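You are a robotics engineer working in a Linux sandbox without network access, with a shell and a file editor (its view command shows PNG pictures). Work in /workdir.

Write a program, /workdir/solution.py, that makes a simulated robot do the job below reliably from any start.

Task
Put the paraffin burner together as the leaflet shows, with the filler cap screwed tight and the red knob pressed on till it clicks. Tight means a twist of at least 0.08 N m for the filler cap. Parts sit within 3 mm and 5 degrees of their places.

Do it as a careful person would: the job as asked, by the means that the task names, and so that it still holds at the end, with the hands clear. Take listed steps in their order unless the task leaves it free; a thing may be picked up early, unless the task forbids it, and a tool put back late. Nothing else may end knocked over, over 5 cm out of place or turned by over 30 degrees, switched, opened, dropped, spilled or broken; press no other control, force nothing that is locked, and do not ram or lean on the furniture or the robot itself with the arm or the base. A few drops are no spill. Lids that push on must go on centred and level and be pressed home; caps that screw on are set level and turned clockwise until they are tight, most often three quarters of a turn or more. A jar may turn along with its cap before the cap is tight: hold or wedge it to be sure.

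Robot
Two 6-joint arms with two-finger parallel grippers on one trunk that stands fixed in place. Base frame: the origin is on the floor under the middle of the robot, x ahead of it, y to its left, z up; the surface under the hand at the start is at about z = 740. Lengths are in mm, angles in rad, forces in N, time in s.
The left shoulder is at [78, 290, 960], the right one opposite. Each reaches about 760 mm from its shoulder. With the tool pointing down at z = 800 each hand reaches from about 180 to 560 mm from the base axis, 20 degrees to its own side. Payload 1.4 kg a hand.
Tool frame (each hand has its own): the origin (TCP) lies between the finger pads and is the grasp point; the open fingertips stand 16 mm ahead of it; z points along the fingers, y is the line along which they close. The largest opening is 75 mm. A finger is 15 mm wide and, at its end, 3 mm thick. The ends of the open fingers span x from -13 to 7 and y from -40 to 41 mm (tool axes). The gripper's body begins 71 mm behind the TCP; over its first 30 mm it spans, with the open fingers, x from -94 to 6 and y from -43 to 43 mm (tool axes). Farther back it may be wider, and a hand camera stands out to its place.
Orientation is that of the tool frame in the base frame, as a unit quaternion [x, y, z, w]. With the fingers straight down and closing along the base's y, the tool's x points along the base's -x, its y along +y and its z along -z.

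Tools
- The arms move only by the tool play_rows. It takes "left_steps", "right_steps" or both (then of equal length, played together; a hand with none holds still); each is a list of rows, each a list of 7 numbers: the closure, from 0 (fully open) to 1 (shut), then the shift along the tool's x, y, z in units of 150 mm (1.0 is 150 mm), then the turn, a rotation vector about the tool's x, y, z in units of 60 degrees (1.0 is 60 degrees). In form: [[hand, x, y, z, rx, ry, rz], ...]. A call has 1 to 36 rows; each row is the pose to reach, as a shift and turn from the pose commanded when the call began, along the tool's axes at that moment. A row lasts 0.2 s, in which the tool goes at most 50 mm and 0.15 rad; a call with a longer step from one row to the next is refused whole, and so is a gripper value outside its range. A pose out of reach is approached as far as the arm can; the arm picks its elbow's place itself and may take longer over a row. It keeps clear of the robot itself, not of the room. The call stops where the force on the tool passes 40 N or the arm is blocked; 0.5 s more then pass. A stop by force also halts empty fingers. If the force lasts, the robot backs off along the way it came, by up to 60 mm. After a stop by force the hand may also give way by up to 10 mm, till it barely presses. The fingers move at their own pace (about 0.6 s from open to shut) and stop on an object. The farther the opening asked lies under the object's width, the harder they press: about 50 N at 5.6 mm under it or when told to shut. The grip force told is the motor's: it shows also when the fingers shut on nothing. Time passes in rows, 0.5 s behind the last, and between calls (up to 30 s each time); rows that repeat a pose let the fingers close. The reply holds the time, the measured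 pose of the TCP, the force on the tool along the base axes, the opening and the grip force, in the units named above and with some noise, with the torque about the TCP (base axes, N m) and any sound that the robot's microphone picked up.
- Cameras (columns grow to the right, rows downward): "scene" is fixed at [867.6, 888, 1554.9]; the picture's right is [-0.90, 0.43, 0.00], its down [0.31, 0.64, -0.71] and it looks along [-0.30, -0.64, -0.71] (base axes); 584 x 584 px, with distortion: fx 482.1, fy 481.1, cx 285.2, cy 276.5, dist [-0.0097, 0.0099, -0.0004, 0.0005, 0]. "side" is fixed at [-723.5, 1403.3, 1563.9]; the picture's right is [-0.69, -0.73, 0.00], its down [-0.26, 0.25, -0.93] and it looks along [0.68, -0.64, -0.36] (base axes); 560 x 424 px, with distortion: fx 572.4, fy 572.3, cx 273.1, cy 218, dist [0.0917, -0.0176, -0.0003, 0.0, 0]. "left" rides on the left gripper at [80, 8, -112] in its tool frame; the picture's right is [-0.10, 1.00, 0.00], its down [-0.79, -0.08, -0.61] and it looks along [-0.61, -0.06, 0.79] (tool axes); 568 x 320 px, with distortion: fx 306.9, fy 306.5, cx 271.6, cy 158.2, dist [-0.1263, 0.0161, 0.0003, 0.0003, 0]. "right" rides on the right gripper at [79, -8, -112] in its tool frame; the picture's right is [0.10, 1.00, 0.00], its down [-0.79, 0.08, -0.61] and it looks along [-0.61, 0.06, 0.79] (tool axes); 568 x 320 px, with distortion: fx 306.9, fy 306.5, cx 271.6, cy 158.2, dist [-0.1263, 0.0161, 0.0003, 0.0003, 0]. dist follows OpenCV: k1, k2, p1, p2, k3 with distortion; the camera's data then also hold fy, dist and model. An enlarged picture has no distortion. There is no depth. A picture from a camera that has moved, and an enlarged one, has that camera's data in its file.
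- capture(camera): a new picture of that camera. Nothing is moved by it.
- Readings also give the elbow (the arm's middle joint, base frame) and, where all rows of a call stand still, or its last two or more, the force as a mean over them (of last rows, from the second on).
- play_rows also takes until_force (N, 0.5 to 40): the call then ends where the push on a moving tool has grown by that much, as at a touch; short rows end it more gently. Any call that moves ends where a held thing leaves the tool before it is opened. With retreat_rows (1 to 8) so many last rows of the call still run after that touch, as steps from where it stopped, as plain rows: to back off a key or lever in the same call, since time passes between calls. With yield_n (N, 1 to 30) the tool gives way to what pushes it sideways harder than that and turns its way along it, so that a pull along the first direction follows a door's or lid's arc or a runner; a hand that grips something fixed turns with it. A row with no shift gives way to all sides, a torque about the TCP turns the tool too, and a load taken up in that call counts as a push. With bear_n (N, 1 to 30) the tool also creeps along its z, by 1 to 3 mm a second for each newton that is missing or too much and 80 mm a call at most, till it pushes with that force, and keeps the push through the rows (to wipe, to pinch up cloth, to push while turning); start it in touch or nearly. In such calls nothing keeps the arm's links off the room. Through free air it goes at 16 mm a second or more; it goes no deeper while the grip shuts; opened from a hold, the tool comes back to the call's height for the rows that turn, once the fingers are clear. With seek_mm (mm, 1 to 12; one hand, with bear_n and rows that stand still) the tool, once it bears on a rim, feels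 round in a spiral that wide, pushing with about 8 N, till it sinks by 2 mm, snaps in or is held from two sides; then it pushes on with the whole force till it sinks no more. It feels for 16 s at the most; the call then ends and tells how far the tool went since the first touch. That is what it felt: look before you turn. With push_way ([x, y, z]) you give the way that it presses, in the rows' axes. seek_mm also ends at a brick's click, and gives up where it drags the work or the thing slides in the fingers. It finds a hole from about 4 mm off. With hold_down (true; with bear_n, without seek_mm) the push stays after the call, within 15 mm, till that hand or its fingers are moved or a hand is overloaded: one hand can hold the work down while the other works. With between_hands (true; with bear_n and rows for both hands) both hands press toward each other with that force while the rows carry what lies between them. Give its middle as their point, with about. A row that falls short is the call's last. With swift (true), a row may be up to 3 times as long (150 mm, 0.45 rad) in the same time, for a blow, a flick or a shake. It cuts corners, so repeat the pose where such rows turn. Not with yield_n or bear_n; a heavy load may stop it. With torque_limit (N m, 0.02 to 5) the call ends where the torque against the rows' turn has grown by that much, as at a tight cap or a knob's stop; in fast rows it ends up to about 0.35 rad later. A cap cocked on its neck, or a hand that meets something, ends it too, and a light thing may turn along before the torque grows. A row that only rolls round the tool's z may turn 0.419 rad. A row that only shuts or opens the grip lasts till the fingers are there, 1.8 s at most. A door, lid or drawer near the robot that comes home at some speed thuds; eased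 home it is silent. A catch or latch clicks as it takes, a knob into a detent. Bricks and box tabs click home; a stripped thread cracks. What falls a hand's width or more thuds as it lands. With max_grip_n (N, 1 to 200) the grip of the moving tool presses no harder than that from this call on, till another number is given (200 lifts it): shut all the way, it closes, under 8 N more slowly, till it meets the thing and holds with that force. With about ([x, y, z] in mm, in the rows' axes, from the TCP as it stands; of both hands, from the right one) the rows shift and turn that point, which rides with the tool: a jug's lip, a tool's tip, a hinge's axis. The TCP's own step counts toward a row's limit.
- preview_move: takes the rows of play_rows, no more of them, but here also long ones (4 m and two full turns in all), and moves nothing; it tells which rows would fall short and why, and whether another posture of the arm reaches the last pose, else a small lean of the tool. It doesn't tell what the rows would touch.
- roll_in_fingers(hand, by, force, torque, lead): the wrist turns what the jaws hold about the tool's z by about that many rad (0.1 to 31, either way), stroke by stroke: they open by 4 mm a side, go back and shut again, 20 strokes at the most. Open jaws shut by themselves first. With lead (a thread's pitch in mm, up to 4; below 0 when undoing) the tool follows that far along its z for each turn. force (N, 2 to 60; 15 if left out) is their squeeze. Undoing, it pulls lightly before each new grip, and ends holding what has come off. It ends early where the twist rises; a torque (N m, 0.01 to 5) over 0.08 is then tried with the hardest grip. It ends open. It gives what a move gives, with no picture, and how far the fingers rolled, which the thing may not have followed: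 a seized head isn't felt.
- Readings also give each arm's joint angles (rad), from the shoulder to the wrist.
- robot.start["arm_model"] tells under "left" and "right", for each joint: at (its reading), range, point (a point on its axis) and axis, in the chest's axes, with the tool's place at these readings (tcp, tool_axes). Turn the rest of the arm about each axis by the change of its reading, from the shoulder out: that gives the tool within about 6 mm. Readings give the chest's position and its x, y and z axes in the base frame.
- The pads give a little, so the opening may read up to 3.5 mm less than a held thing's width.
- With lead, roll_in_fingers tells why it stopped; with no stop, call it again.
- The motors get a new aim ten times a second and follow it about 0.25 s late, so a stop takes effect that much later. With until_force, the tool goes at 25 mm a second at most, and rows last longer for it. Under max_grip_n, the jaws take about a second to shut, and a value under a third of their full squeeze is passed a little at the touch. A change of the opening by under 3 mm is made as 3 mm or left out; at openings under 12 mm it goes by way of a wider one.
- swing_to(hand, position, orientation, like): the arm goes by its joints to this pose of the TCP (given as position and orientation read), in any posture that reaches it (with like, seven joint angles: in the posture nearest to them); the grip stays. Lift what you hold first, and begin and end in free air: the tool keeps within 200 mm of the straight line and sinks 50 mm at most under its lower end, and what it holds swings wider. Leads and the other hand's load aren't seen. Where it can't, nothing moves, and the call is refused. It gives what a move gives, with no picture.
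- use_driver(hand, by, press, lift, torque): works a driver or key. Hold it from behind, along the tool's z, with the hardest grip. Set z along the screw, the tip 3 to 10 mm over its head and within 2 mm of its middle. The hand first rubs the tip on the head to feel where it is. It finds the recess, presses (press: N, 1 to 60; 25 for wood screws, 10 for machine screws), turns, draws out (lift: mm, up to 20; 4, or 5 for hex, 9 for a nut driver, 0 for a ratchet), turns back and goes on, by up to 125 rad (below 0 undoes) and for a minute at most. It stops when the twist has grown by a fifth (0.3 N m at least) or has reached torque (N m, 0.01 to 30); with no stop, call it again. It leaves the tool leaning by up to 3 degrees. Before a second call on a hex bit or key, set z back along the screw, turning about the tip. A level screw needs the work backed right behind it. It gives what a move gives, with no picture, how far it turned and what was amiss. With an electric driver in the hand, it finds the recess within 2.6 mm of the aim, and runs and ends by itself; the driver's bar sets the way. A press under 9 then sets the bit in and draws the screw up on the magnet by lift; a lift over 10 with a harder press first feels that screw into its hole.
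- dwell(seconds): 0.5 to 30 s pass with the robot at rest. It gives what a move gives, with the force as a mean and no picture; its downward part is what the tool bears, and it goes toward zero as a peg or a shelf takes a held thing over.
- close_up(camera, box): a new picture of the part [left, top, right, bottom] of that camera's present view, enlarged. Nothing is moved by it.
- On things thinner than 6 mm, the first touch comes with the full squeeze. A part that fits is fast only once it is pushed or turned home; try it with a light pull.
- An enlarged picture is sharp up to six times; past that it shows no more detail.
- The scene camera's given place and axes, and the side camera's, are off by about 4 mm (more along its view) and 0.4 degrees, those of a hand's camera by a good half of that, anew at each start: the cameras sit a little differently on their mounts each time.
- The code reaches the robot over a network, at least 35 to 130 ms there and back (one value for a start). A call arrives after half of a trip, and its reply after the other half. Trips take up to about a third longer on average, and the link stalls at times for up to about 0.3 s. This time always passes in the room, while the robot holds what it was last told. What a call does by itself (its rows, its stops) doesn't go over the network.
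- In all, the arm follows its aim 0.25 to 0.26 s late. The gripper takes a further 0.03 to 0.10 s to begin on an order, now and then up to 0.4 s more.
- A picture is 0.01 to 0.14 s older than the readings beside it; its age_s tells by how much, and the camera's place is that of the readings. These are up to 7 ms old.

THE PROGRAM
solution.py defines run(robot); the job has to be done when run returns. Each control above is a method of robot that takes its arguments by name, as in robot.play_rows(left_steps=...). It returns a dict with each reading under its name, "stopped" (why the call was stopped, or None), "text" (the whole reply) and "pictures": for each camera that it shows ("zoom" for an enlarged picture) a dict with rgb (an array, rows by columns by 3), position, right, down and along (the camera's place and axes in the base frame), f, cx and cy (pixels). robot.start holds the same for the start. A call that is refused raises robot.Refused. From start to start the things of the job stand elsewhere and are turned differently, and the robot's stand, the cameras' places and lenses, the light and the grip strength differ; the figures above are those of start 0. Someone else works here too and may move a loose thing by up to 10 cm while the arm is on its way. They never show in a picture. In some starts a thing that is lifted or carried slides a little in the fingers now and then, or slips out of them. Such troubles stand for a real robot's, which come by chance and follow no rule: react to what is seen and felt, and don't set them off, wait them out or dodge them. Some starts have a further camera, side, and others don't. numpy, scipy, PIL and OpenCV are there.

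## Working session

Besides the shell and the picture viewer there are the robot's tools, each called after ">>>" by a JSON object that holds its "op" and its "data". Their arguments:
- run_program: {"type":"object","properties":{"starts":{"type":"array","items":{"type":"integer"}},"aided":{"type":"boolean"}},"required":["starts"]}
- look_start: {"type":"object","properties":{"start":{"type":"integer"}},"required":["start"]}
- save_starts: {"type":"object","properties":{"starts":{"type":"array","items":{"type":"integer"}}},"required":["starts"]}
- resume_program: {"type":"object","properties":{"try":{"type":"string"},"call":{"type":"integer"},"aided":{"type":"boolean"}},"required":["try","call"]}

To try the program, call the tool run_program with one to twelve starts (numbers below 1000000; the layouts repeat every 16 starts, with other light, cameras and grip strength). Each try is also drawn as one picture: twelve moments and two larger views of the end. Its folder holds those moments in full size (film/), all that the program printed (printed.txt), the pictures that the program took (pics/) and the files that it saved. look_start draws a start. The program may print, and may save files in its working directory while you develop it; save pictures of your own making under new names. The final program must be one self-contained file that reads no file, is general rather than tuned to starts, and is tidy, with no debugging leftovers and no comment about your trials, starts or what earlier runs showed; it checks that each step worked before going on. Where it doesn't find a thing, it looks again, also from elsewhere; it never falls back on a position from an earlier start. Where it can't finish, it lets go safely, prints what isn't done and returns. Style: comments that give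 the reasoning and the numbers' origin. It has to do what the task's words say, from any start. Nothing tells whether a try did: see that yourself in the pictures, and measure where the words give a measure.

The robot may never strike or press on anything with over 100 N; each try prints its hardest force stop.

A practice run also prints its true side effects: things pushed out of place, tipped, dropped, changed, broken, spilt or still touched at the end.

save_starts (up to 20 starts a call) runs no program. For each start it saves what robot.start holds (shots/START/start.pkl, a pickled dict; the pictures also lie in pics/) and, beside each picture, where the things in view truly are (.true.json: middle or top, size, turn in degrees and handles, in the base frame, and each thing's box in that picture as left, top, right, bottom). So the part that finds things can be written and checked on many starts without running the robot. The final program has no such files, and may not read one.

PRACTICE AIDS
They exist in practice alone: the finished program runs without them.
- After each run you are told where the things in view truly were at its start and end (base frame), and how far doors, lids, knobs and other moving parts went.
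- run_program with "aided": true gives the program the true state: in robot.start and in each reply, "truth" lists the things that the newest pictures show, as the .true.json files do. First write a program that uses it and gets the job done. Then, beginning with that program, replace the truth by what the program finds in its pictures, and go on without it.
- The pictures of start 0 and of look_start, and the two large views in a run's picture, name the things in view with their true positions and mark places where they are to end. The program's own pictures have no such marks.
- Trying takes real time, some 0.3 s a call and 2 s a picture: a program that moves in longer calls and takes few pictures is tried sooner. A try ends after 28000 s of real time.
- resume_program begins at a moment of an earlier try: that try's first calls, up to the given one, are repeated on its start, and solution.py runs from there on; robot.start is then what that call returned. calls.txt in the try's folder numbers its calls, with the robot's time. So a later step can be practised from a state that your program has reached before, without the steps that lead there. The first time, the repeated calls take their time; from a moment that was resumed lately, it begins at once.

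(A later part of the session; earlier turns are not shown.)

```bash
cd /workdir && cat src/e_arm.py src/f_room.py
```

```text
# ---------------------------------------------------------------- the arms

# A finger's cross sections (z, far x, near x, thickness) in the tool's frame, as pictures of it show them.
FINGER = np.array([(16, -3, 5, 3), (0, -13, 6, 5), (-20, -27, 6, 13), (-45, -55, 6, 25), (-57, -70, 6, 27)])
OPEN = 75.0
BENT = 0.85       # with the elbow straighter than this (rad) the hand can be 20 mm from where it is read
STIFFNESS = np.array([80.0, 80, 80, 10, 10, 10])      # N m per rad: the joints' give against the force readings


def hand_hulls(width):
    """Corners of the convex pieces of fingers and body, in the tool's frame."""
    sections = np.vstack([FINGER, (-71, -94, 6, 29)])
    hulls = [[(x, side * (width / 2 + y), z) for z, x0, x1, t in sections[k:k + 2] for x in (x0, x1) for y in (0, t)]
             for side in (1, -1) for k in range(len(FINGER))]
    return np.array(hulls + [[(x, y, z) for x in (-94, 6) for y in (-66, 66) for z in (-68, -90)]], float)


def hand_balls(width):
    """Balls (x, y, z, radius) in the tool's frame that cover fingers, body, wrist and camera."""
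    balls = []
    for z in (15, 8, 0, -9, -18, -27, -36, -45, -57):
        x0, x1, t = (np.interp(-z, -FINGER[:, 0], FINGER[:, k]) for k in (1, 2, 3))
        for side in (1, -1):
            balls += [(x, side * (width / 2 + 1), z, 1) for x in np.linspace(x0 + 1, x1 - 1, int((x1 - x0) / 12) + 2)]
            balls += [(x, side * (width / 2 + y * t - 1), z, 1) for x, y in ((x1 - 1, 1), ((x0 + x1) / 2, 0.7))]
    span = max(43, width / 2 + 27) - 8
    balls += [(x, y, -65, 8) for x in np.linspace(-86, -2, 7) for y in np.linspace(-span, span, 7)]
    balls += [(x, y, -88, 14) for x in (-80, -44, -8) for y in (-29, 0, 29)]
    balls += [(-HAND_OFFSET, 0, z, 36) for z in (-110, -140, -170)]
    balls += [(x, 0, -124, 14) for x in (0, 22, 44, 66)] + [(88, y, -121, 19) for y in (-8, 8)]
    return np.array(balls, float)


def zoom_box(lens, camera, points, border):
    """The box, in a camera's own pixels, that holds the points; six times is the most that shows more detail."""
    p = apply(inv(camera), points)
    depth = np.maximum(p[:, 2:], 30)
    xy = np.clip(p[:, :2] / depth, -1.3, 1.3)
    r2 = (xy ** 2).sum(1, keepdims=True)
    uv = xy * (1 + lens["dist"][0] * r2 + lens["dist"][1] * r2 ** 2) * lens["f"] + [lens["cx"], lens["cy"]]
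    size = np.array(lens["rgb"].shape[1::-1], float)
    low = np.clip((uv - border * lens["f"] / depth).min(0), 0, size)
    high = np.clip((uv + border * lens["f"] / depth).max(0), 0, size)
    half = size / 2 * np.clip(((high - low) / size).max(), 1 / 6, 1)
    centre = np.clip((low + high) / 2, half, size - half)
    return np.r_[centre - half, centre + half].tolist()


class Arm:
    """One arm, addressed in calibrated poses of the TCP."""

    def __init__(self, robot, name, calibration):
        self.robot, self.name, self.calibration = robot, name, calibration
        self.chain = Chain(1 if name == "left" else -1)
        self.slots = slice(0, 18) if name == "left" else slice(18, 36)
        self.clicked = False
        self.read(robot.start)
        self.lens = robot.start["pictures"][name]
        self.given_mount = inv(self.chain.tool(self.q)) @ View(self.lens).T
        self.command = self.chain.tool(self.q)    # rows count from the commanded pose, so it is kept track of
        self.in_step, self.stop = False, None
        self.opening = OPEN
        self.load, self.hold = None, np.eye(4)    # the thing in the fingers and its pose in the tool's frame

    def read(self, reply):
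        # The position is given more finely than the joint angles are.
        q = np.delete(reply[self.name + "_joint angles"], 2)
        finer = self.chain.joints(pose(reply[self.name + "_position"], self.chain.tool(q)[:3, :3]))
        self.q = q if finer is None or np.abs(finer - q).max() > 0.005 else finer
        self.width = reply[self.name + "_width"]
        self.force = np.array(reply[self.name + "_contact_force"])
        self.reply, self.clicked = reply, self.clicked or "snap" in reply["text"] or "click" in reply["text"]

    @property
    def offsets(self):
        return self.calibration.x[self.slots][:6]

    @property
    def mount(self):
        return moved(self.given_mount, self.calibration.x[self.slots][6:12])

    def footing(self, own=None):
        """From the frame that the readings are given in to the true one."""
        own = self.calibration.x[self.slots] if own is None else own
        return moved(pose(self.chain.base), own[12:]) @ pose(-self.chain.base)

    @property
    def T(self):
        return self.tool(self.q)

    @property
    def lag(self):
        return self.chain.joints(self.command) - self.q

    def tool(self, q):
        return self.footing() @ self.chain.tool(q + self.offsets)

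    def camera(self, q):
        return self.tool(q) @ self.mount

    def joints(self, T):
        """Joint readings at which the tool truly has the pose T."""
        q = self.chain.joints(inv(self.footing()) @ T)
        if q is None:
            raise Trouble("the %s hand can't reach %s" % (self.name, T[:3, 3].round()))
        return q - self.offsets

    def margin(self, T):
        """Least distance (rad) to a joint's stop or to the stretched elbow; negative out of reach."""
        q = self.chain.joints(inv(self.footing()) @ T)
        if q is None:
            return -1.0
        q = q - self.offsets
        return min((q - LIMITS[:, 0]).min(), (LIMITS[:, 1] - q).min(), (min(q[2], q[2] + self.offsets[2]) - FOREARM_BEND) / 2)

    def bearing(self, point):
        return heading_of(point[:2] - self.chain.base[:2])

    def balls(self, qs, local):
        """For each posture, the balls that ride with the tool and those of forearm and wrist, in the base frame."""
        out, footing = [], self.footing()
        for q in qs:
            T, (_, _, elbow, wrist, hand, _), _ = self.chain.frames(q + self.offsets)
            links = [elbow, (elbow + wrist) / 2, (elbow + 3 * wrist) / 4, wrist, hand]
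            out.append(np.c_[apply(footing, np.vstack([apply(T, local[:, :3]), links])), np.r_[local[:, 3], 60, 60, 55, 50, 45]])
        return np.array(out)

    def body(self, width=None):
        """Balls round the hand and what it carries, in the tool's frame."""
        balls = hand_balls(self.width if width is None else width)
        return np.vstack([balls, self.load.balls(self.hold)]) if self.load else balls

    def bulk(self, q):
        """A few large balls round this arm, for the other one to keep clear of."""
        local = [(0, 0, 0, 45), (-15, 30, -45, 45), (-15, -30, -45, 45), (-60, 25, -70, 50), (-60, -25, -70, 50),
                 (-44, 0, -140, 45), (25, 0, -122, 30), (85, 0, -121, 30)]
        if self.load:
            local.append((*apply(self.hold, self.load.middle), self.load.size))
        balls = self.balls([q], np.array(local, float))[0]
        return np.vstack([balls, np.linspace([*self.chain.base, 60], balls[-5], 4, endpoint=False)])

    def play(self, commands, **options):
        """Run through commanded poses; tells whether the last one was got to."""
        closure = float(np.clip(1 - self.opening / OPEN, 0, 1))
        for first in range(0, len(commands), 36):
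            batch = commands[first:first + 36]
            rows = [[closure] + (twist_between(self.command, T) / np.repeat([150, np.pi / 3], 3)).tolist() for T in batch]
            self.read(self.robot.play_rows(**{self.name + "_steps": rows}, **options))
            self.command = batch[-1]
            self.stop = self.reply["stopped"] or ("out of reach" if "out of reach" in self.reply["text"] else None)
            if self.stop:
                self.command, self.in_step = self.chain.tool(self.q), False
                return False
        return True

    def steps(self, qs, stride, turn=0.12):
        """Straight lines through commanded postures, cut into rows of at most stride mm and turn rad."""
        rows, A = [], self.command
        for B in map(self.chain.tool, qs):
            d, w = B[:3, 3] - A[:3, 3], rotvec(A[:3, :3].T @ B[:3, :3])
            n = int(max(np.linalg.norm(d) / stride, np.linalg.norm(w) / turn)) + 1
            rows += [pose(A[:3, 3] + d * k / n, A[:3, :3] @ rot(w * k / n)) for k in range(1, n + 1)]
            A = B
        return rows

    def go(self, *poses, stride=12.0, lag=0.0, **options):
        """Go through poses in straight lines; friction leaves the joints behind, which lag can make up for."""
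        return self.play(self.steps([self.joints(T) + lag for T in poses], stride), **options)

    def glide(self, T, last=12.0):
        """Go straight to T; the lag that shows on the way is made up for over the last mm."""
        way = self.T[:3, 3] - T[:3, 3]
        if np.linalg.norm(way) > last + 10:
            self.go(pose(unit(way) * last) @ T)
        return self.go(T, stride=6.0, lag=self.lag)

    def settle(self, T, within=0.5, rise=12.0):
        """Bring the tool to T from above, till the foot of its load (or the TCP) reads within so many mm of its place.

        Each joint sticks within 0.004 to 0.008 rad of its command, on the side that it came from. So every joint backs
        off by more than twice that and comes in the same way each time; the lag then repeats and can be cancelled.
        The first approach only learns the lag, so it ends short.
        """
        foot = self.hold[:3, 3] if self.load else np.zeros(3)
        for short in (7, 0, 0, 0, 0):
            goal = self.joints(raised(T, short))
            aim, down = goal + self.lag, goal - self.joints(raised(T, short + rise))
            back = np.where(np.abs(down) > 0.003, np.sign(down), 1.0) * np.array([0.012, 0, 0, 0.012, 0.022, 0.022])
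            way = [aim - down * a - back * b for a, b in ((1, 0), (1.2, 1), (1.2, 1), (1.2, 1), (0.8, 0), (0, 0))]
            stopped = not self.play(self.steps(way, 6.0))
            miss = apply(self.T, foot) - apply(T, foot)
            say('      settle', short, miss, 'e', (self.q - goal) * 1000, 'lag', self.lag * 1000)
            if stopped or not short and np.hypot(*miss[:2]) < within and abs(miss[2]) < 4 * within:
                return

    def yielding(self, force):
        """How far the joints' commands must lie beyond them to press down with this force (N)."""
        T, points, axes = self.chain.frames(self.q)
        return -force * np.cross(axes, T[:3, 3] - points)[:, 2] / 1000 / STIFFNESS

    def sync(self):
        """Name the present pose outright, in free air: after a stop the robot's command isn't known."""
        for _ in range(0 if self.in_step else 4):
            T = self.chain.tool(self.q)
            try:
                self.read(self.robot.swing_to(hand=self.name, position=T[:3, 3].tolist(), like=np.insert(self.q, 2, 0).tolist(),
                                              orientation=Rotation.from_matrix(T[:3, :3]).as_quat().tolist()))
            except self.robot.Refused:      # right at the limit of how near it may come to itself
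                self.go(pose(10 * (UP + unit(T[:3, 3] - self.chain.base))) @ self.T)
            else:
                self.command, self.in_step = T, True
                return

    def fingers(self, opening, **options):
        self.opening = opening
        self.play([self.command] * 3, **options)

    def picture(self, points=None, border=8.0):
        """A view in the calibrated frame, enlarged to these points and border mm around them."""
        if points is None:
            view = View(self.robot.capture(camera=self.name)["pictures"][self.name])
        else:
            box = zoom_box(self.lens, self.camera(self.q), points, border)
            view = View(self.robot.close_up(camera=self.name, box=box)["pictures"]["zoom"])
        q = self.chain.joints(view.T @ inv(self.given_mount))
        self.q = self.q if q is None else q
        view.T, view.arm, view.q = self.camera(self.q), self, self.q
        return view


# ---------------------------------------------------------------- the room

PITCHES = np.radians([-25, -12, 0, 10, 20, 28, 36, 44, 52, 60, 68])
SWINGS = np.radians([0, 15, -15, 30, -30, 45, -45, 60, -60, 80, -80])


class Thing:
    """Something to keep clear of. colour is its tint against the table's."""

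    def __init__(self, name, shape, colour=(0, 0, 0)):
        self.name, self.shape, self.colour = name, shape, np.array(colour)
        self.T = None         # its pose; None while it is in a hand, on the burner or missing
        self.missing, self.last = True, None      # last: the place to begin the search at

    @property
    def round(self):
        return not len(self.shape.lines)

    def lose(self, place):
        self.T, self.missing, self.last = None, True, place

    def unlike(self, views, T):
        """How far the colour at T is from its own; it seldom passes 1.5 for the thing itself."""
        miss = (tint(views, self.shape, T, TABLE) - self.colour) / ([0.25, 0.06, 0.06] + 0.15 * np.abs(self.colour))
        return float(np.fmin(np.linalg.norm(miss), 5))

    @property
    def corners(self):
        low, high = self.shape.boxes().min((0, 1)), self.shape.boxes().max((0, 1))
        return block(low, high).boxes()[0]

    @property
    def middle(self):
        return self.corners.mean(0)

    @property
    def size(self):
        return np.linalg.norm(np.ptp(self.corners, axis=0)) / 2

    @property
    def height(self):
        return self.corners[-1, 2]

    def outline(self, T):
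        """Points all over its edges."""
        return apply(T, self.shape.samples(np.array([1e3, 0, 1e3]), 15.0)[0])

    def balls(self, T):
        points = self.outline(T)
        return np.c_[points, np.full(len(points), 1.0)]


class Part(Thing):
    """A part of the burner.

    seat: where its foot belongs in the tank's frame; mouth: the height at which it first has to fit closely;
    grip: the point where it is pinched, and the width there.
    """

    def __init__(self, name, shape, colour, seat, mouth, grip, width):
        super().__init__(name, shape, colour)
        self.seat, self.mouth, self.grip, self.width = np.array(seat, float), mouth, np.array(grip, float), width
        self.opening, self.ajar = min(width + 22, OPEN), min(width + 12, OPEN)      # to take it and to let it go
        self.slot = None      # a leg's place in the holder
        self.placed = self.done = False       # let go of on its seat; checked there
        self.snags = []

    def snag(self, stage, arm, hold, why):
        """Note that a way of taking or of mounting it has failed."""
        self.snags.append((stage, arm, pitch_of(inv(hold))))
        return Trouble(why)

    def wariness(self, stage, arm, hold):
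        """A cost that makes other holds, and then the other arm, look better with each failure."""
        return sum(5 if abs(pitch - pitch_of(inv(hold))) < 0.07 else 2 for *way, pitch in self.snags if way == [stage, arm])

    def fills(self, width):
        """Whether the fingers' opening is its own: the pads give by up to 3.5 mm, and the collar is a quarter thinner on top."""
        return max(0.7 * self.width - 3, 1.0) < width < self.width + 3

    def holds(self):
        """The ways to hold it: its poses in the tool's frame. The pot stand is taken by a fin, from either end."""
        return [inv(pinch(self.grip, heading, pitch, self.grip[2] > 25)) for pitch in PITCHES for heading in (0, np.pi)[:2 - self.round]]

    def far_holds(self):
        """For the very end of the reach: fingertips on its top edge, so that the camera under the hand clears the table."""
        point = self.grip if self.shape in (LEG, STAND) else (self.height - 4) * UP
        return [inv(pinch(point, 0, pitch, False)) for pitch in np.radians(np.arange(46, 80, 2))]


def pinch(point, heading, pitch, deep):
    """The tool's pose with point between the pads: near their tips, or where they are wider if deep."""
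    R = tool_axes(heading, pitch)
    return pose(point - R @ ([-2.5, 0, 4.0] if deep else [0, 0, 10.5]), R)


def backed(T, distance):
    """T drawn back, halfway between up and along the fingers: straight up would be out of reach for far things."""
    return pose(distance * unit(UP - T[:3, 2])) @ T


class Room:
    """What stands where, and ways through it."""
    CLEARANCE = 22.0      # on the way: the tool's lag and cut corners take up to half of it
    FRINGE = 110.0        # how far an arm may stick out of the ground that is known to be free of walls

    def __init__(self, arms, things):
        self.arms, self.things = arms, things
        self.floor = TABLE
        self.random = np.random.default_rng(0)
        self.ground = np.vstack([Thing("trunk", TRUNK).corners] + [arm.T[:3, 3] for arm in arms])[:, :2]
        self.ground = np.vstack([self.ground] + [arm.chain.base[:2] + [250, 0] for arm in arms])
        self.footprints, self.fence = [], ConvexHull(self.ground).equations

    def claim(self, points):
        """Where things stand there is no wall, nor between them and the robot."""
        self.footprints.append(points[:, :2])
        self.fence = ConvexHull(np.vstack([self.ground] + self.footprints)).equations

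    @property
    def rim(self):
        """The sides of the ground that is known to be table: all that things have been seen to stand on."""
        return ConvexHull(np.vstack(self.footprints)).equations

    def beyond(self, points):
        return (points[:, :2] @ self.fence[:, :2].T + self.fence[:, 2]).max(1)

    def other(self, arm):
        return self.arms[arm is self.arms[0]]

    def distances(self, points, radii, skip=()):
        """From balls to the unknown room, the table, the robot's trunk and each thing: one row for each of these."""
        rows = [self.FRINGE - self.beyond(points), points[:, 2] - self.floor, TRUNK.distance(points)]
        for thing in self.things:
            if thing.T is not None and thing not in skip:
                local = apply(inv(thing.T), points)
                rows.append(np.linalg.norm(local - thing.middle, axis=1) - thing.size)
                near = rows[-1] - radii < 40
                rows[-1][near] = thing.shape.distance(local[near])
        return np.array(rows) - radii

    def vacant(self, thing, T, skip=()):
        """Whether a thing could be at T without standing on another's ground."""
        foot = thing.outline(T)[:, :2]
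        foot = np.vstack([foot, (foot + foot.mean(0)) / 2])
        points = np.vstack([np.c_[foot, np.full(len(foot), TABLE + z)] for z in (2.5, 20, 90)])
        return self.distances(points, 0, [thing, *skip])[2:].min() > 1.5

    def gaps(self, arm, qs, body, skip=(), alone=False, other_q=None):
        """Clearance of an arm from each obstacle (rows; the other arm's is the last) in each posture (columns)."""
        balls = arm.balls(qs, body)
        points, radii = balls[..., :3].reshape(-1, 3), balls[..., 3].ravel()
        # The robot refuses to bring a hand within 45 mm of the line from its own shoulder to its elbow.
        hand, upper = balls[..., :3] - arm.chain.base, balls[:, -5:-4, :3] - arm.chain.base
        own = np.linalg.norm(hand - upper * np.clip((hand * upper).sum(2, keepdims=True) / UPPER_ARM ** 2, 0, 1), axis=2) - 45
        own[:, -5:] = np.inf
        rows = np.vstack([self.distances(points, radii, skip), own.ravel() - radii])
        if not alone:
            bulk = self.other(arm).bulk(self.other(arm).q if other_q is None else other_q)
            rows = np.vstack([rows, (cdist(points, bulk[:, :3]) - bulk[:, 3]).min(1) - radii - 20])
        return rows.reshape(len(rows), len(qs), -1).min(2)

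    def risk(self, arm, poses, body, skip=()):
        """A cost for poses that come near obstacles or the ends of the reach; infinite if they won't do."""
        margin = min(map(arm.margin, poses))
        if margin < 0.015:
            return np.inf
        qs = [arm.joints(T) for T in poses]
        gaps = self.gaps(arm, qs, body, skip, alone=True).min(1)
        if gaps.min() < 0.5:
            return np.inf
        # The steep terms keep plans so far from these bounds that they still work with the hold as it turns out.
        return ((6 * np.exp(-gaps / 5) + 15 * np.exp(-gaps / 1.5)).sum() + 4 * np.exp(-gaps[0] / 30)
                + 4 * np.exp(-margin / 0.07) + 20 * np.exp(-margin / 0.025) + 8 * max(BENT - qs[0][2], 0))

    def in_sight(self, arm, eye, point, skip=()):
        """Whether nothing, the other arm included, stands between a camera and a point."""
        line = point + unit(eye - point) * np.arange(12, np.linalg.norm(eye - point), 5)[:, None]
        other = self.other(arm)
        balls = other.balls([other.q], hand_balls(other.width))[0]
        return (self.distances(line, np.zeros(len(line)), skip)[2:].min() > 2
                and (cdist(line, balls[:, :3]) - balls[:, 3]).min() > 8)

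    @staticmethod
    def between(a, b):
        """Postures from a to b, about 20 mm apart: no joint is more than 700 mm from the hand."""
        n = int(np.linalg.norm((b - a) * [600, 600, 500, 300, 220, 180]) / 20) + 1
        return a + (b - a) * np.linspace(0, 1, n + 1)[:, None]

    def route(self, arm, goal, body):
        """Postures along a short free way to the goal, through random ones where needed; None if there is none."""
        ends = [arm.T, goal]
        poses = ends + [raised(T, up) for T in ends for up in (30, 60, 110)] + [backed(T, d) for T in ends for d in (40, 90)]
        leans = [(wrap(facing(T) - arm.bearing(T[:3, 3])), pitch_of(T)) for T in ends]
        for u in self.random.uniform(-0.1, 1.1, 250):
            p = (1 - u) * ends[0][:3, 3] + u * goal[:3, 3] + self.random.normal([0, 0, 70], [70, 70, 60])
            swing, pitch = (1 - u) * np.array(leans[0]) + u * np.array(leans[1]) + self.random.normal(0, 0.2, 2)
            poses.append(pose(p, tool_axes(arm.bearing(p) + swing, pitch)))
        qs = np.array([arm.q, arm.joints(goal)] + [arm.joints(T) for T in poses[2:] if arm.margin(T) > 0.06])
        gaps = self.gaps(arm, qs, body).T[:, :, None]
        keep = (gaps.min((1, 2)) > self.CLEARANCE) | (np.arange(len(qs)) < 2)
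        qs, gaps = qs[keep], gaps[keep]
        weighted = qs * [450, 450, 400, 250, 180, 120]
        cost, checked = cdist(weighted, weighted) + 25, set()
        for _ in range(300):
            before = dijkstra(cost, indices=0, return_predecessors=True)[1]
            if before[1] < 0:
                break
            path = [1]
            while path[0]:
                path.insert(0, before[path[0]])
            for i, j in zip(path, path[1:]):
                if (i, j) not in checked:
                    leg = self.between(qs[i], qs[j])
                    # Next to an end that is closer than the clearance, it is enough to be drawing away.
                    ramp = 3.0 * np.arange(len(leg)) - 1
                    need = np.minimum(np.minimum(gaps[i] + ramp, gaps[j] + ramp[::-1]), self.CLEARANCE)
                    if (self.gaps(arm, leg, body) < need).any():
                        cost[i, j] = cost[j, i] = np.inf
                        break
                    checked.add((i, j))
            else:
                return [q for i, j in zip(path, path[1:]) for q in [*self.between(qs[i], qs[j])[1:], qs[j]]]
        return None
```

```bash
cd /workdir && cat src/g_eyes.py
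```

```text
# ---------------------------------------------------------------- looking

def level(T):
    return pose(T[:3, 3], yawed(heading_of(T[:, 0])))


def spins(step, span=np.pi):
    return [pose(R=yawed(a)) for a in np.arange(-int(span / step), int(span / step) + 1) * step]


def make_parts():
    """The parts in the leaflet's order."""
    return [Part("knob", KNOB, (-0.55, 0.88, 0.05), (*SPINDLE, 61), 72.3, (0, 0, 11.5), 25.8),
            Part("filler cap", CAP, (-0.8, -0.05, 0.15), (*NECK, 57), 69, (0, 0, 11), 31.6),
            Part("wick", WICK, (-0.25, 0, 0), (0, 0, 55), 94, (0, 0, 30), 38),
            Part("collar", COLLAR, (-0.72, 0.11, -0.5), (0, 0, 55), 99, (0, 0, 13), 59.6),
            Part("narrow tube", NARROW, (-0.65, 0.06, 0), (0, 0, 95), 103, (0, 0, 48), 29.4),
            Part("wide tube", WIDE, (-0.35, 0, 0.02), (0, 0, 83), 91, (0, 0, 62), 50.8),
            Part("jacket", JACKET, (-1.1, -0.02, 0.09), (0, 0, 77), 163, (0, 0, 62), 59.6),
            Part("spreader", SPREADER, (-0.55, 0.03, 0.08), (0, 0, 151), 161, (0, 0, 23.5), 14),
            *[Part("leg", LEG, (-0.2, 0, 0), (*socket, 55), 79, (0, 0, 106), 12.8) for socket in SOCKETS],
            Part("pot stand", STAND, (-1.08, -0.03, 0.11), (0, 0, 180), 193, (48, 0, 15), 5.3)]


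class Lookout:
    """Both arms with what they know of the table: travelling and looking."""
    # Where each hand looks for things, as heading (outward) and distance from its base; the later laps only if need be.
    LAPS = [{"left": [(-0.6, 400), (0.1, 400), (0.8, 400)], "right": [(-0.65, 400), (-0.1, 400)]},
            {"left": [(1.5, 420), (1.5, 150), (0.7, 200), (-0.2, 200)], "right": [(-0.5, 240), (-0.1, 600), (-0.6, 640)]},
            {"left": [(-0.6, 650), (0.0, 650), (0.6, 620), (2.1, 330)], "right": [(0.1, 300), (-1.0, 450)]}]

    def __init__(self, robot):
        self.robot, self.calibration = robot, Calibration()
        self.arms = [Arm(robot, name, self.calibration) for name in ("left", "right")]
        self.tank, self.leaflet, self.parts = Thing("tank", TANK), Thing("leaflet", LEAFLET), make_parts()
        self.holder = Thing("leg holder", HOLDER, (-0.2, 0.1, -0.13))
        self.legs = [part for part in self.parts if part.shape is LEG]
        for leg, slot in zip(self.legs, SLOTS):
            leg.slot, leg.missing = slot, False       # they are found with their holder
        self.room = Room(self.arms, [self.tank, self.leaflet, self.holder] + self.parts)
        self.album = []       # wide views of the table, for a search

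    def look(self, arm, points=None, border=8.0, bare=False):
        """A view from a hand, with both hands masked and all things known to hide what is behind them."""
        view = arm.picture(points, border)
        for box in TRUNK.boxes():
            view.mask(box)
        for each in self.arms:
            for hull in hand_hulls(each.width):
                view.mask(apply(each.T, hull), 2.0 if each is arm else 3.0)
            if each.load:
                view.hiders[each.load] = each.T @ each.hold
        view.hiders.update({thing: thing.T for thing in self.room.things if thing.T is not None and not bare})
        return view

    def park(self, arm, room_left=lambda q: 99):
        """Out of the way, high by its own shoulder: ahead of it, or as far to its side as leaves the other arm room."""
        headings = arm.chain.side * np.array([0.1, 0.5, 0.9, 1.3])
        places = [pose(arm.chain.base + yawed(h) @ [out, 0, up], tool_axes(h, pitch))
                  for h in headings for out, up, pitch in ((235, 65, 0.15), (215, 130, 0.4))]
        places = [T for T in places if self.room.gaps(arm, [arm.joints(T)], arm.body()).min() > self.room.CLEARANCE]
        places.sort(key=lambda T: -min(room_left(arm.joints(T)), 70))
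        return any(self.travel(arm, T, polite=False) for T in places[:3])

    def travel(self, arm, goal, opening=None, polite=True):
        """Go to a pose by a free way; the other arm makes room if need be. False if there is no way."""
        if arm.margin(goal) < 0.01:
            return False
        other, q = self.room.other(arm), arm.joints(goal)
        body = arm.body() if opening is None else np.vstack([arm.body(), arm.body(opening)])

        def room_left(other_q):
            return self.room.gaps(arm, [q], body, other_q=other_q)[-1, 0]
        for last_try in (not polite or bool(other.load), True):
            arm.sync()
            way = self.room.route(arm, goal, body) if room_left(other.q) > (10 if last_try else 40) else None
            if way:
                arm.opening = arm.opening if opening is None else opening
                if arm.play(arm.steps(way, 30.0)):
                    return True
                if arm.stop != "out of reach":
                    raise Trouble("the %s arm was stopped on its way: %s" % (arm.name, arm.stop))
            if last_try:
                return False
            self.park(other, room_left)

    def face(self, arm, point, swing, pitch, distance, skip=()):
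        """Bring a hand's camera to see a point, as nearly as can be at this swing, pitch and distance."""
        choices = np.stack(np.meshgrid(np.arange(-6, 7) * 0.2, np.arange(-2, 8) * 0.15, np.arange(150, 700, 35)), -1).reshape(-1, 3)
        cost = np.linalg.norm((choices - [swing, pitch, distance]) / [0.5, 0.3, 90], axis=1)
        body, lens, tries = arm.body(), arm.mount[:3, 3], 0
        for s, p, d in choices[np.argsort(cost)]:
            R = tool_axes(arm.bearing(point) + s, p)
            # 24 degrees off the tool's axis is the middle of what the fingers leave free.
            T = pose(point - R @ (lens + d * np.array([-np.sin(0.42), 0, np.cos(0.42)])), R)
            if (arm.margin(T) > 0.08 and arm.joints(T)[2] > BENT and self.room.gaps(arm, [arm.joints(T)], body).min() > 30
                    and self.room.in_sight(arm, apply(T, lens), point, skip)):
                tries += 1
                if self.travel(arm, T, None if arm.load else OPEN, polite=False):
                    return True
                if tries > 4:
                    break
        return False

    def face_table(self, arm, heading, distance):
        point = np.r_[arm.chain.base[:2] + distance * yawed(heading * arm.chain.side)[:2, 0], TABLE + 20]
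        return self.face(arm, point, 0, 0.15, 450, self.room.things)

    def spot_tank(self, arm, centre, reach):
        """Seek the tank within reach mm of centre, with no trust in the calibration; a view of it and its fit there.

        Its creases are faint and the pot stand's rings look much like them, so its green outline is sought first.
        """
        heights = [pose(z * UP) for z in (-40, -20, 0, 20, 40)]
        found = sweep([self.look(arm, bare=True).green()], TANK_ROUGH, np.r_[centre[:2], TABLE], reach, 3.0, heights)
        for _, T in best_apart(found, 120, 2):
            view = self.look(arm, apply(T, Thing("", TANK).corners), 25, bare=True)
            green, away = view.green(), T[:3, 3] - view.T[:3, 3]
            variants = [pose(s * away, rot(w)) for s in (-0.1, 0, 0.1) for w in lattice([0.09, 0.09, 0], 0.05)]
            T = locate([green], TANK_ROUGH, pose(T[:3, 3]), 24, spread(20, 4, 0.01), variants, 3.0, 4).T
            tilts = [pose(55 * UP, rot(w)) @ pose(-55 * UP) for w in lattice([0.05, 0.05, 0], 0.05)]
            fit = locate([view], self.tank.shape, T, 6, spread(20, 4, 10), [a @ b for a in tilts for b in spins(0.07)], 3.0, 4)
            note("spot tank", [view], [(TANK, fit.T)], fit.support, fit.count)
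            if fit.support > 0.35 and fit.count > 150:
                return view, fit
        return None, None

    def sight_tank(self, arm):
        """Measure the tank from where a hand is, for the calibration; also where it has been moved to."""
        known, fit = self.tank.T is not None, None
        if known and self.calibration.count(arm):
            view = self.look(arm, self.tank.outline(self.tank.T), 30)
            view.hiders.pop(self.tank)
            fit = locate([view], self.tank.shape, self.tank.T, 27, spread(30, 5, 10), spins(0.05, 0.06), 3.0)
            note("cal", [view], [(TANK, fit.T)], fit.support, fit.count)
        if not (fit and fit.support > 0.35 and fit.count > 150):
            view, fit = self.spot_tank(arm, *((self.tank.T[:3, 3], 220) if known else (arm.T[:3, 3], 650)))
        if fit:
            # The sockets look the same from three sides; only neck and spindle tell these apart.
            fit = max((refine([view], self.tank.shape, fit.T @ V, fit.T @ V, spread(20, 4, 10)) for V in spins(2 * np.pi / 3)),
                      key=lambda each: (each.support - 0.3) * each.count)
        if not (fit and self.calibration.update(arm, inv(view.T) @ fit.T, fit.cov)):
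            return False
        self.tank.T, self.tank.missing = self.calibration.tank(), False
        DBG.setdefault('sightings', []).append((arm.name, arm.q, arm.given_mount, inv(view.T) @ fit.T, fit.cov))
        self.room.claim(self.tank.outline(self.tank.T))
        say("tank", self.tank.T[:3, 3], heading_of(self.tank.T[:, 0]), self.calibration.places, self.calibration.cost)
        return True

    def calibrate(self):
        """Each hand sees the tank from several sides; that gives its joints' offsets."""
        self.room.floor = TABLE + 150     # over the legs, the tallest parts, for as long as nothing is known
        if not any(self.sight_tank(arm) for arm in self.arms):
            places = [(arm, place) for lap in self.LAPS for arm in self.arms for place in lap[arm.name]]
            if not any(self.face_table(arm, *place) and self.sight_tank(arm) for arm, place in places):
                raise Trouble("the tank is nowhere to be seen")
        for arm in self.arms:
            for view in ((0, 0.3, 290), (0.8, 0.2, 290), (0, 0.75, 380), (-0.8, 0.2, 290), (0, -0.1, 260)):
                if self.face(arm, apply(self.tank.T, [0, 0, 60]), *view, [self.tank]) and self.sight_tank(arm):
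                    self.album.append(self.look(arm))
            self.park(arm)

    def measure(self, arm, thing, T, reach, turn=0.06):
        """A thing's pose within reach mm and turn rad of T, from an enlarged picture; None if it doesn't show there."""
        inside = [leg for leg in self.legs if thing is self.holder and leg.slot is not None]
        whole = Thing(thing.name, sum((LEG.at(*leg.slot) for leg in inside), thing.shape))
        view = self.look(arm, whole.outline(T), reach + 4)
        for each in [thing] + inside:
            view.hiders.pop(each, None)
        grain, eye = np.clip(reach / 15, 0.8, 1.5), apply(inv(T), view.T[:3, 3])
        variants = [pose(eye * nearer) @ V for nearer in (-0.025, 0, 0.025) for V in spins(grain / 50, 0 if thing.round else turn)]
        if 0 < len(inside) < 3:
            variants += [V @ pose(R=yawed(np.pi)) for V in variants]
        cov = spread([reach, reach, 3.0], 1.0 if thing.shape is LEG else 0.3, 0.01 if thing.round else 20)
        fit = locate([view], whole.shape, T, [reach, reach, 0], cov, variants, grain, 5)
        unlike = thing.unlike([view], fit.T)
        note("see " + thing.name, [view], [(whole.shape, fit.T)], fit.support, fit.count, unlike, fit.T[:3, 3] - T[:3, 3], reach)
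        if fit.support < 0.32 or fit.count < 40:      # 0.4 to 0.8 of a thing's edges show; chance gives up to 0.25
            return None
        return fit.T if thing.shape is LEG else level(fit.T)

    def found(self, thing, T):
        thing.T, thing.missing = raised(T, self.calibration.table - T[2, 3]), False
        self.room.claim(thing.outline(T))
        for leg in self.legs:
            if thing is self.holder and leg.slot is not None:
                leg.T = thing.T @ pose(leg.slot)

    def brush_up(self):
        """Bring the album up to date with the calibration and with what is known to stand in front of what."""
        for view in self.album:
            view.T, view.cache = view.arm.camera(view.q), {}
            view.hiders.update({thing: thing.T for thing in self.room.things if thing.T is not None})
            if self.leaflet.T is not None:
                view.mask(apply(self.leaflet.T, PAGE), 3.0)

    def find_leaflet(self):
        """It faces the robot from behind the tank; it is only sought so as not to be knocked over."""
        centre = self.tank.T[:3, 3]
        variants = [pose(R=yawed(heading_of(centre) - np.pi / 2)) @ V for V in spins(0.08, 0.9)]
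        found = [guess for guess in best_apart(sweep(self.album, LEAFLET, centre, 500, 8.0, variants), 100, 20)
                 if self.room.vacant(self.leaflet, guess[1])]
        fits = [(score, refine(self.album, LEAFLET, T, T, spread([15, 15, 1], 0.1, 4), (12, 8, 5, 3, 2), 6.0)) for score, T in found[:4]]
        score, fit = max(fits, key=lambda pair: pair[0] + pair[1].support, default=(0, Fit(None)))
        say("leaflet", [(round(s, 2), round(f.support, 2), f.T[:2, 3].round()) for s, f in fits])
        if score + fit.support > 0.5:
            self.leaflet.T, self.leaflet.missing = level(fit.T), False
            note("leaflet", sorted(self.album, key=lambda v: -len(v.edges(LEAFLET, fit.T, 6.0)[0]))[:2], [(LEAFLET, fit.T)])

    def find(self, thing, centre, reach):
        """Seek a standing thing in the album, by its edges and its colour; make sure of it from close by."""
        shape, grain, variants = {STAND: (STAND_RINGS, 4.0, spins(1, 0)), HOLDER: (HOLDER, 5.0, spins(0.2, 1.5))}.get(
            thing.shape, (thing.shape, 3.0, spins(1, 0)))
        found = sweep(self.album, shape, np.r_[centre[:2], self.calibration.table], reach, grain, variants)
        found = [(score - 0.06 * thing.unlike(self.album, T), T) for score, T in best_apart(found, 8 * grain, 100)
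                 if self.room.vacant(thing, T)]
        for score, T in best_apart(found, 30, 4):
            point = apply(T, thing.middle)
            arms = sorted(self.arms, key=lambda arm: np.linalg.norm(point - arm.chain.base) + 1000 * bool(arm.load))
            say("guess", thing.name, score, T[:2, 3])
            for arm in arms:
                if self.face(arm, point, 0, 0.3, 300 + thing.size):
                    T = self.measure(arm, thing, T, 30, 0.3 if thing is self.holder else np.pi / 3)
                    if T is not None and self.room.vacant(thing, T):
                        return self.found(thing, T)
                    break

    def search(self):
        """Find all that is missing: round where it last was, then all over the table."""
        order = sorted([self.holder] + self.parts, key=lambda thing: -thing.size)     # small ones may pass for bits of large ones
        self.room.floor = self.calibration.table + 150
        for thing in order:
            if thing.missing and thing.last is not None:
                for arm in self.arms:
                    for swing in (-0.6, 0, 0.6) if np.linalg.norm(thing.last - arm.chain.base) < 850 else ():
                        if self.face(arm, thing.last, swing, 0.2, 420, self.room.things):
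                            self.album.append(self.look(arm))
                    self.park(arm)
                self.brush_up()
                self.find(thing, thing.last, 170)
        for lap in self.LAPS:
            if any(thing.missing for thing in order):
                for arm in self.arms:
                    self.album += [self.look(arm) for place in lap[arm.name] if self.face_table(arm, *place)]
                    self.park(arm)
                if self.leaflet.missing:
                    self.brush_up()
                    self.find_leaflet()
                for thing in order:
                    if thing.missing:
                        self.brush_up()
                        self.find(thing, [350, 150], 750)
        self.room.floor, self.album = self.calibration.table, []
```

```bash
cd /workdir && cat src/h_hands.py
```

```text
# ---------------------------------------------------------------- taking and setting down

class Hands(Lookout):
    """Choosing grips, picking parts up and setting them down."""
    DETOUR = 7.0      # the cost of handling a part twice
    SQUEEZE = 40.0    # N; with less, a push of 10 N beside the pads turns a part in them
    PUSHES = (0, 0, 2, 4, 7, 12, 18, 24, 30, 36)     # N; the task gives up to about 25 for a push fit, and friction takes some

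    def placing(self, arm, part, hold, T, lift, opening, skip, any_turn=False):
        """The least risky way to have a part, held so, stand at T and be raised by lift: its cost and the part's pose."""
        if part.round or any_turn:
            turns = [pose(T[:3, 3], yawed(arm.bearing(T[:3, 3]) + swing - facing(inv(hold)))) for swing in SWINGS]
        else:
            turns = [T @ pose(R=yawed(np.radians(a))) for a in FINS]
        best, body = (np.inf, None), hand_balls(opening)
        for P in turns:
            G = P @ inv(hold)
            # Swung aside or leaning far, the hand sees less of the work and the wrist gives more.
            cost = 0.8 * wrap(facing(G) - arm.bearing(G[:3, 3])) ** 2 + (pitch_of(G) - 0.15) ** 2
            if cost < best[0]:
                cost += self.room.risk(arm, [G, raised(G, lift)] + [backed(G, d) for d in (12, 25, 40, 55)], body, skip)
                best = min(best, (cost, P), key=lambda choice: choice[0])
        return best

    def seat(self, part):
        return self.tank.T @ pose(part.seat)

    def over(self, part):
        """How far above its seat a part passes 20 mm over what is round the seat."""
        solids = self.tank.shape.solids
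        near = np.linalg.norm(solids[:, :2] - part.seat[:2], axis=1) - solids[:, 6] < part.corners[-1, 0] + 5
        return (solids[near, 2] + solids[near, 5]).max() + 20 - part.seat[2]

    def lift(self, part, T):
        """How far a part at T has to rise to be free of the table, the holder or the burner."""
        x, y, z = apply(inv(self.seat(part)), T[:3, 3])
        return max(self.over(part) - z, 25) if np.hypot(x, y) < 15 else 25 if part.slot is None else 40

    def taking(self, arm, part, hold, T):
        part.T, now = T, part.T
        cost, P = self.placing(arm, part, hold, T, self.lift(part, T), part.opening, [])
        part.T = now
        return cost + (part.wariness("take", arm, hold) if T is now else 0), P

    def mounting(self, arm, part, hold):
        """A leaning hand counts against it once more: pressing down drives such a hand outward."""
        cost, P = self.placing(arm, part, hold, self.seat(part), self.over(part), part.ajar, [part])
        return cost + 3 * pitch_of(inv(hold)) ** 2 + part.wariness("mount", arm, hold), P

    def ways(self, part):
        """All pairs of an arm and a hold, and what it costs to mount a part with each."""
        ways = [(arm, hold) for arm in self.arms for hold in part.holds()]
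        return ways, np.array([self.mounting(arm, part, hold)[0] for arm, hold in ways])

    def spots(self, part):
        """Free places on the table, among the things that stand on it and in easy reach of both arms."""
        points = lattice([500, 500, 0], 30) + [350, 100, self.calibration.table]
        room = self.room.distances(points + 20 * UP, 0, [part])[2:].min(0) - part.corners[-1, 0]
        edge = (points[:, :2] @ self.room.rim[:, :2].T + self.room.rim[:, 2]).max(1)
        reach = np.array([np.linalg.norm(points[:, :2] - arm.chain.base[:2], axis=1) for arm in self.arms])
        scores = 1000 - np.abs(reach - 400).max(0) + 2 * np.minimum(room, 100)
        return [pose(points[k]) for k in peaks(scores * (room > 30) * (edge < -10 - part.corners[-1, 0]), points, 60, 12)]

    def relays(self, part, ways, mounts):
        """Spots to stand a part on, each with the cost of taking it anew there and mounting it."""
        good = np.flatnonzero(mounts < mounts.min() + 3)
        return [(self.DETOUR + min((self.taking(ways[k][0], part, ways[k][1], S)[0] + mounts[k] for k in good), default=np.inf), S)
                for S in self.spots(part)]

    def plan(self, parts):
        """The handiest of some like parts, and the arm and hold to take it with: to its seat or to the other arm."""
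        ways, mounts = self.ways(parts[0])
        takes = np.array([[self.taking(arm, part, hold, part.T)[0] for arm, hold in ways] for part in parts])
        n, k = np.unravel_index(np.argmin(takes + mounts), takes.shape)
        cost, part, way = takes[n, k] + mounts[k], parts[n], ways[k]
        direct = cost
        if cost > min(takes.min() + mounts.min() + self.DETOUR, 30):
            nearest = parts[np.argmin(takes.min(1))]
            firsts = list(zip(takes[parts.index(nearest)], ways))
            firsts += [(self.taking(arm, nearest, hold, nearest.T)[0] + self.DETOUR, (arm, hold))
                       for arm in self.arms for hold in nearest.far_holds()]
            for onward, S in self.relays(nearest, ways, mounts):
                for first, (arm, hold) in sorted(firsts, key=lambda each: each[0])[:6]:
                    total = first + onward + (self.standing(arm, nearest, hold, S)[0] if first + onward < cost else 0)
                    if total < cost:
                        cost, part, way = total, nearest, (arm, hold)
        say("plan", part.name, cost, way[0].name, np.degrees(pitch_of(inv(way[1]))), 'direct' if cost == direct else 'relay', "takes", takes.min(), "mounts", mounts.min(), 'direct', direct)
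        if cost == np.inf:
            raise Trouble("no hand can bring the %s to its place" % part.name)
        return part, *way

    def standing(self, arm, part, hold, S):
        return self.placing(arm, part, hold, S, 25, part.opening, [part], any_turn=True)

    def back_off(self, arm, distance):
        """Draw a hand straight back, as far as its reach allows."""
        for T in (backed(arm.T, d) for d in np.arange(distance, 0, -10)):
            if arm.margin(T) > 0.01:
                return arm.go(T)

    def moved_away(self, thing):
        whole = self.holder if thing in self.legs and thing.slot is not None else thing
        whole.lose(whole.T[:3, 3])
        for leg in self.legs:
            if whole is self.holder and leg.slot is not None:
                leg.T = None
        raise Trouble("the %s isn't where it was" % whole.name)

    def review(self, arm, part):
        """Make sure that what stood near a part still stands there, as far as it shows."""
        wide = self.look(arm)
        for thing in [self.holder] + self.parts:
            if thing.T is not None and thing is not part and not (thing in self.legs and thing.slot is not None):
                others, wide.hiders = wide.hiders, {each: T for each, T in wide.hiders.items() if each is not thing}
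                shown = len(wide.edges(thing.shape, thing.T, 4.0)[0]) / (len(wide.edges(thing.shape, thing.T, 4.0, True)[0]) + 1)
                clear = wide.unhidden(thing.outline(thing.T)).mean()
                wide.hiders = others
                if np.linalg.norm(thing.T[:3, 3] - part.T[:3, 3]) < 150 + thing.size and shown * clear > 0.75:
                    T = self.measure(arm, thing, thing.T, 20)
                    self.moved_away(thing) if T is None else self.found(thing, T)

    def close_in(self, arm, part, hold):
        """Bring the open fingers round a part by sight, from 55 mm off, and shut them."""
        sightings = 0
        for near in (False, True, True, True):
            seen = self.measure(arm, part, part.T, 5 if near else 10)
            if seen is not None:
                part.T, sightings = seen, sightings + 1
            elif near and not sightings:
                break
            G = pose(apply(part.T, part.grip), level(part.T)[:3, :3]) @ pose(-part.grip) @ inv(hold)
            say("grasp miss", twist_between(G, arm.T) * [1, 1, 1, 57, 57, 57])
            if not near:
                arm.glide(raised(G, 8))
            elif (np.abs(twist_between(G, arm.T)[:3]) < [2.5, 1.5, 2.5]).all():
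                break
            arm.settle(G, 1.0)
        if sightings:
            arm.fingers(0, max_grip_n=self.SQUEEZE)
            say("width", arm.width, arm.reply[arm.name + "_grasp_force"], twist_between(G, arm.T) * [1, 1, 1, 57, 57, 57])
        if not part.fills(arm.width) or not sightings:
            arm.fingers(part.opening)
            self.back_off(arm, 55)
            self.moved_away(part)

    def take(self, arm, part, hold):
        """Pick a standing part up."""
        seen = None
        self.park(self.room.other(arm))
        for swing in (0, 0.7, -0.7):
            if seen is None and self.face(arm, apply(part.T, part.grip), swing, 0.2, 220 + part.size, [part]):
                seen = self.measure(arm, part, part.T, 20)
        if seen is None:
            self.moved_away(part)
        part.T = seen
        self.review(arm, part)
        cost, P = self.taking(arm, part, hold, part.T)
        if cost == np.inf or not self.travel(arm, backed(P @ inv(hold), 55), part.opening):
            raise part.snag("take", arm, hold, "there is no way to the " + part.name)
        part.T = P
        self.close_in(arm, part, hold)
        # The pads centre the part and stand it square to themselves.
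        hold, lift = inv(arm.T) @ part.T, self.lift(part, part.T)
        point = apply(hold, part.grip) * [1, 0, 1]
        R = rot(np.cross(hold[:3, 1], [0, np.sign(hold[1, 1]), 0])) @ hold[:3, :3]
        arm.load, arm.hold, part.T, part.slot = part, pose(point - R @ part.grip, R), None, None
        arm.go(raised(arm.T, lift), lag=arm.lag, stride=6.0)
        self.check_load(arm)

    def check_load(self, arm):
        """Give a part up for lost when the fingers have shut on nothing."""
        part = arm.load
        if part and not part.fills(arm.width):
            arm.load = None
            part.lose(arm.T[:3, 3])
            raise Trouble("the %s slipped out of the fingers" % part.name)

    def lower(self, arm, S, error, most):
        """Lower a held part along the upright through S till it is there or stuck; tells how far above S it stays.

        error takes the readings to the truth; most gives the hardest push (N) at each height. The arm gives 4 to 12 mm
        for each newton, and not just downward. So each short step aims at the upright itself, and a push is laid on top
        of it, only where the part sticks, as what the joints give under a force straight down.
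        """
        def height():
            self.check_load(arm)
            rel = inv(S) @ error @ arm.T @ arm.hold
            say('    at', rel[:3, 3], 'tilt', np.degrees(rel[:2, 2]), 'push', self.PUSHES[stuck], 'F', arm.force, 'dq', arm.lag * 1000, 'w', arm.width)
            return rel[2, 3]

        stuck = 0
        z, lag = height(), arm.lag
        while z > 0.5 and stuck < len(self.PUSHES) and self.PUSHES[stuck] <= most(z):
            step = min(8.0 if most(z) > 10 else 3.5, z + 2) + 3 * (stuck == 1)
            T = inv(error) @ raised(S, z - step) @ inv(arm.hold)
            # Led round in a circle, the joints and the rim stop sticking, and the chamfer can do its work.
            circle = [pose([*around(2 + min(stuck, 4), a), 0]) @ T for a in range(0, 720, 45)] if stuck > 1 else []
            arm.go(*circle, T, lag=lag + arm.yielding(self.PUSHES[stuck]), stride=6 if stuck else 3)
            before, z = z, height()
            stuck = stuck + 1 if before - z < 1 else max(stuck - (before - z > 0.7 * step), 0)
        return z

    def let_go(self, arm):
        """Ease off, open and draw back; tells where the part was left."""
        part, P = arm.load, arm.T @ arm.hold
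        arm.go(arm.T)
        arm.fingers(part.ajar)
        arm.load = None
        self.back_off(arm, 55)
        return P

    def set_down(self, arm, spots, dearest=np.inf):
        """Stand what a hand holds on the best of some spots, given with the costs that follow; False if none will do."""
        part, other = arm.load, self.room.other(arm)
        choices = [(onward + cost, P) for onward, S in spots if onward < dearest
                   for cost, P in [self.standing(arm, part, arm.hold, S)] if onward + cost < dearest]
        for cost, S in sorted(choices, key=lambda choice: choice[0]):
            say("set down at", S[:2, 3], cost, dearest)
            if self.travel(arm, raised(S, 30) @ inv(arm.hold)):
                self.check_load(arm)
                self.face(other, apply(arm.T @ arm.hold, part.middle), 0, 0.6, 300)
                self.sight_load(arm, part)
                arm.settle(raised(S, 8) @ inv(arm.hold), 1.0)
                # The table's height is known to about 3 mm.
                self.lower(arm, raised(S, -4), np.eye(4), lambda z: 2)
                self.found(part, level(self.let_go(arm)))
                return True
        return False

    def find_load(self, views, part, tool, hold, reach):
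        """A held part's pose in views, given the tool's and the last known hold; it may have slid or turned since."""
        cov = spread([3, 1.5, 3], [0.7, 3], 0.01 if part.round else 1.0, part.grip)
        fit = locate(views, part.shape, tool @ hold, reach, cov)
        if fit.support < 0.4:
            turns = [pose(part.grip) @ pose(R=rot(a * hold[1, :3])) @ pose(-part.grip) for a in np.arange(-0.7, 0.71, 0.05)]
            cov = spread([10, 1.5, 10], [0.7, 20], 0.01 if part.round else 1.0, part.grip)
            turned = locate(views, part.shape, tool @ hold, np.maximum(reach, [16, 0, 16]), cov, turns, 1.3, 6)
            fit = turned if turned.support > fit.support + 0.08 else fit
        return fit

    def sight_load(self, arm, part):
        """Measure how a part lies in the fingers: by the hand's own camera, and for its lean by the other's too."""
        P = arm.T @ arm.hold
        views = [self.look(each, part.outline(P), 16) for each in (arm, self.room.other(arm))]
        for view in views:
            view.hiders.pop(part)
        own = self.find_load(views[:1], part, arm.T, arm.hold, [8, 2, 8])
        far = locate(views[1:], part.shape, own.T, 16, spread(10, 2, 0.01 if part.round else 1.0, part.grip), grain=1.4)
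        if far.support > 0.3:
            views[1].T = pose(apply(own.T, part.grip) - apply(far.T, part.grip)) @ views[1].T
            own = refine(views, part.shape, own.T, own.T, spread([3, 1.5, 3], [0.7, 3], 0.01 if part.round else 1.0, part.grip))
        note("load " + part.name, views, [(part.shape, own.T)], own.support, own.count, far.support, twist_between(P, own.T) * [1, 1, 1, 57, 57, 57])
        if own.support > 0.3:
            arm.hold = inv(arm.T) @ own.T
```

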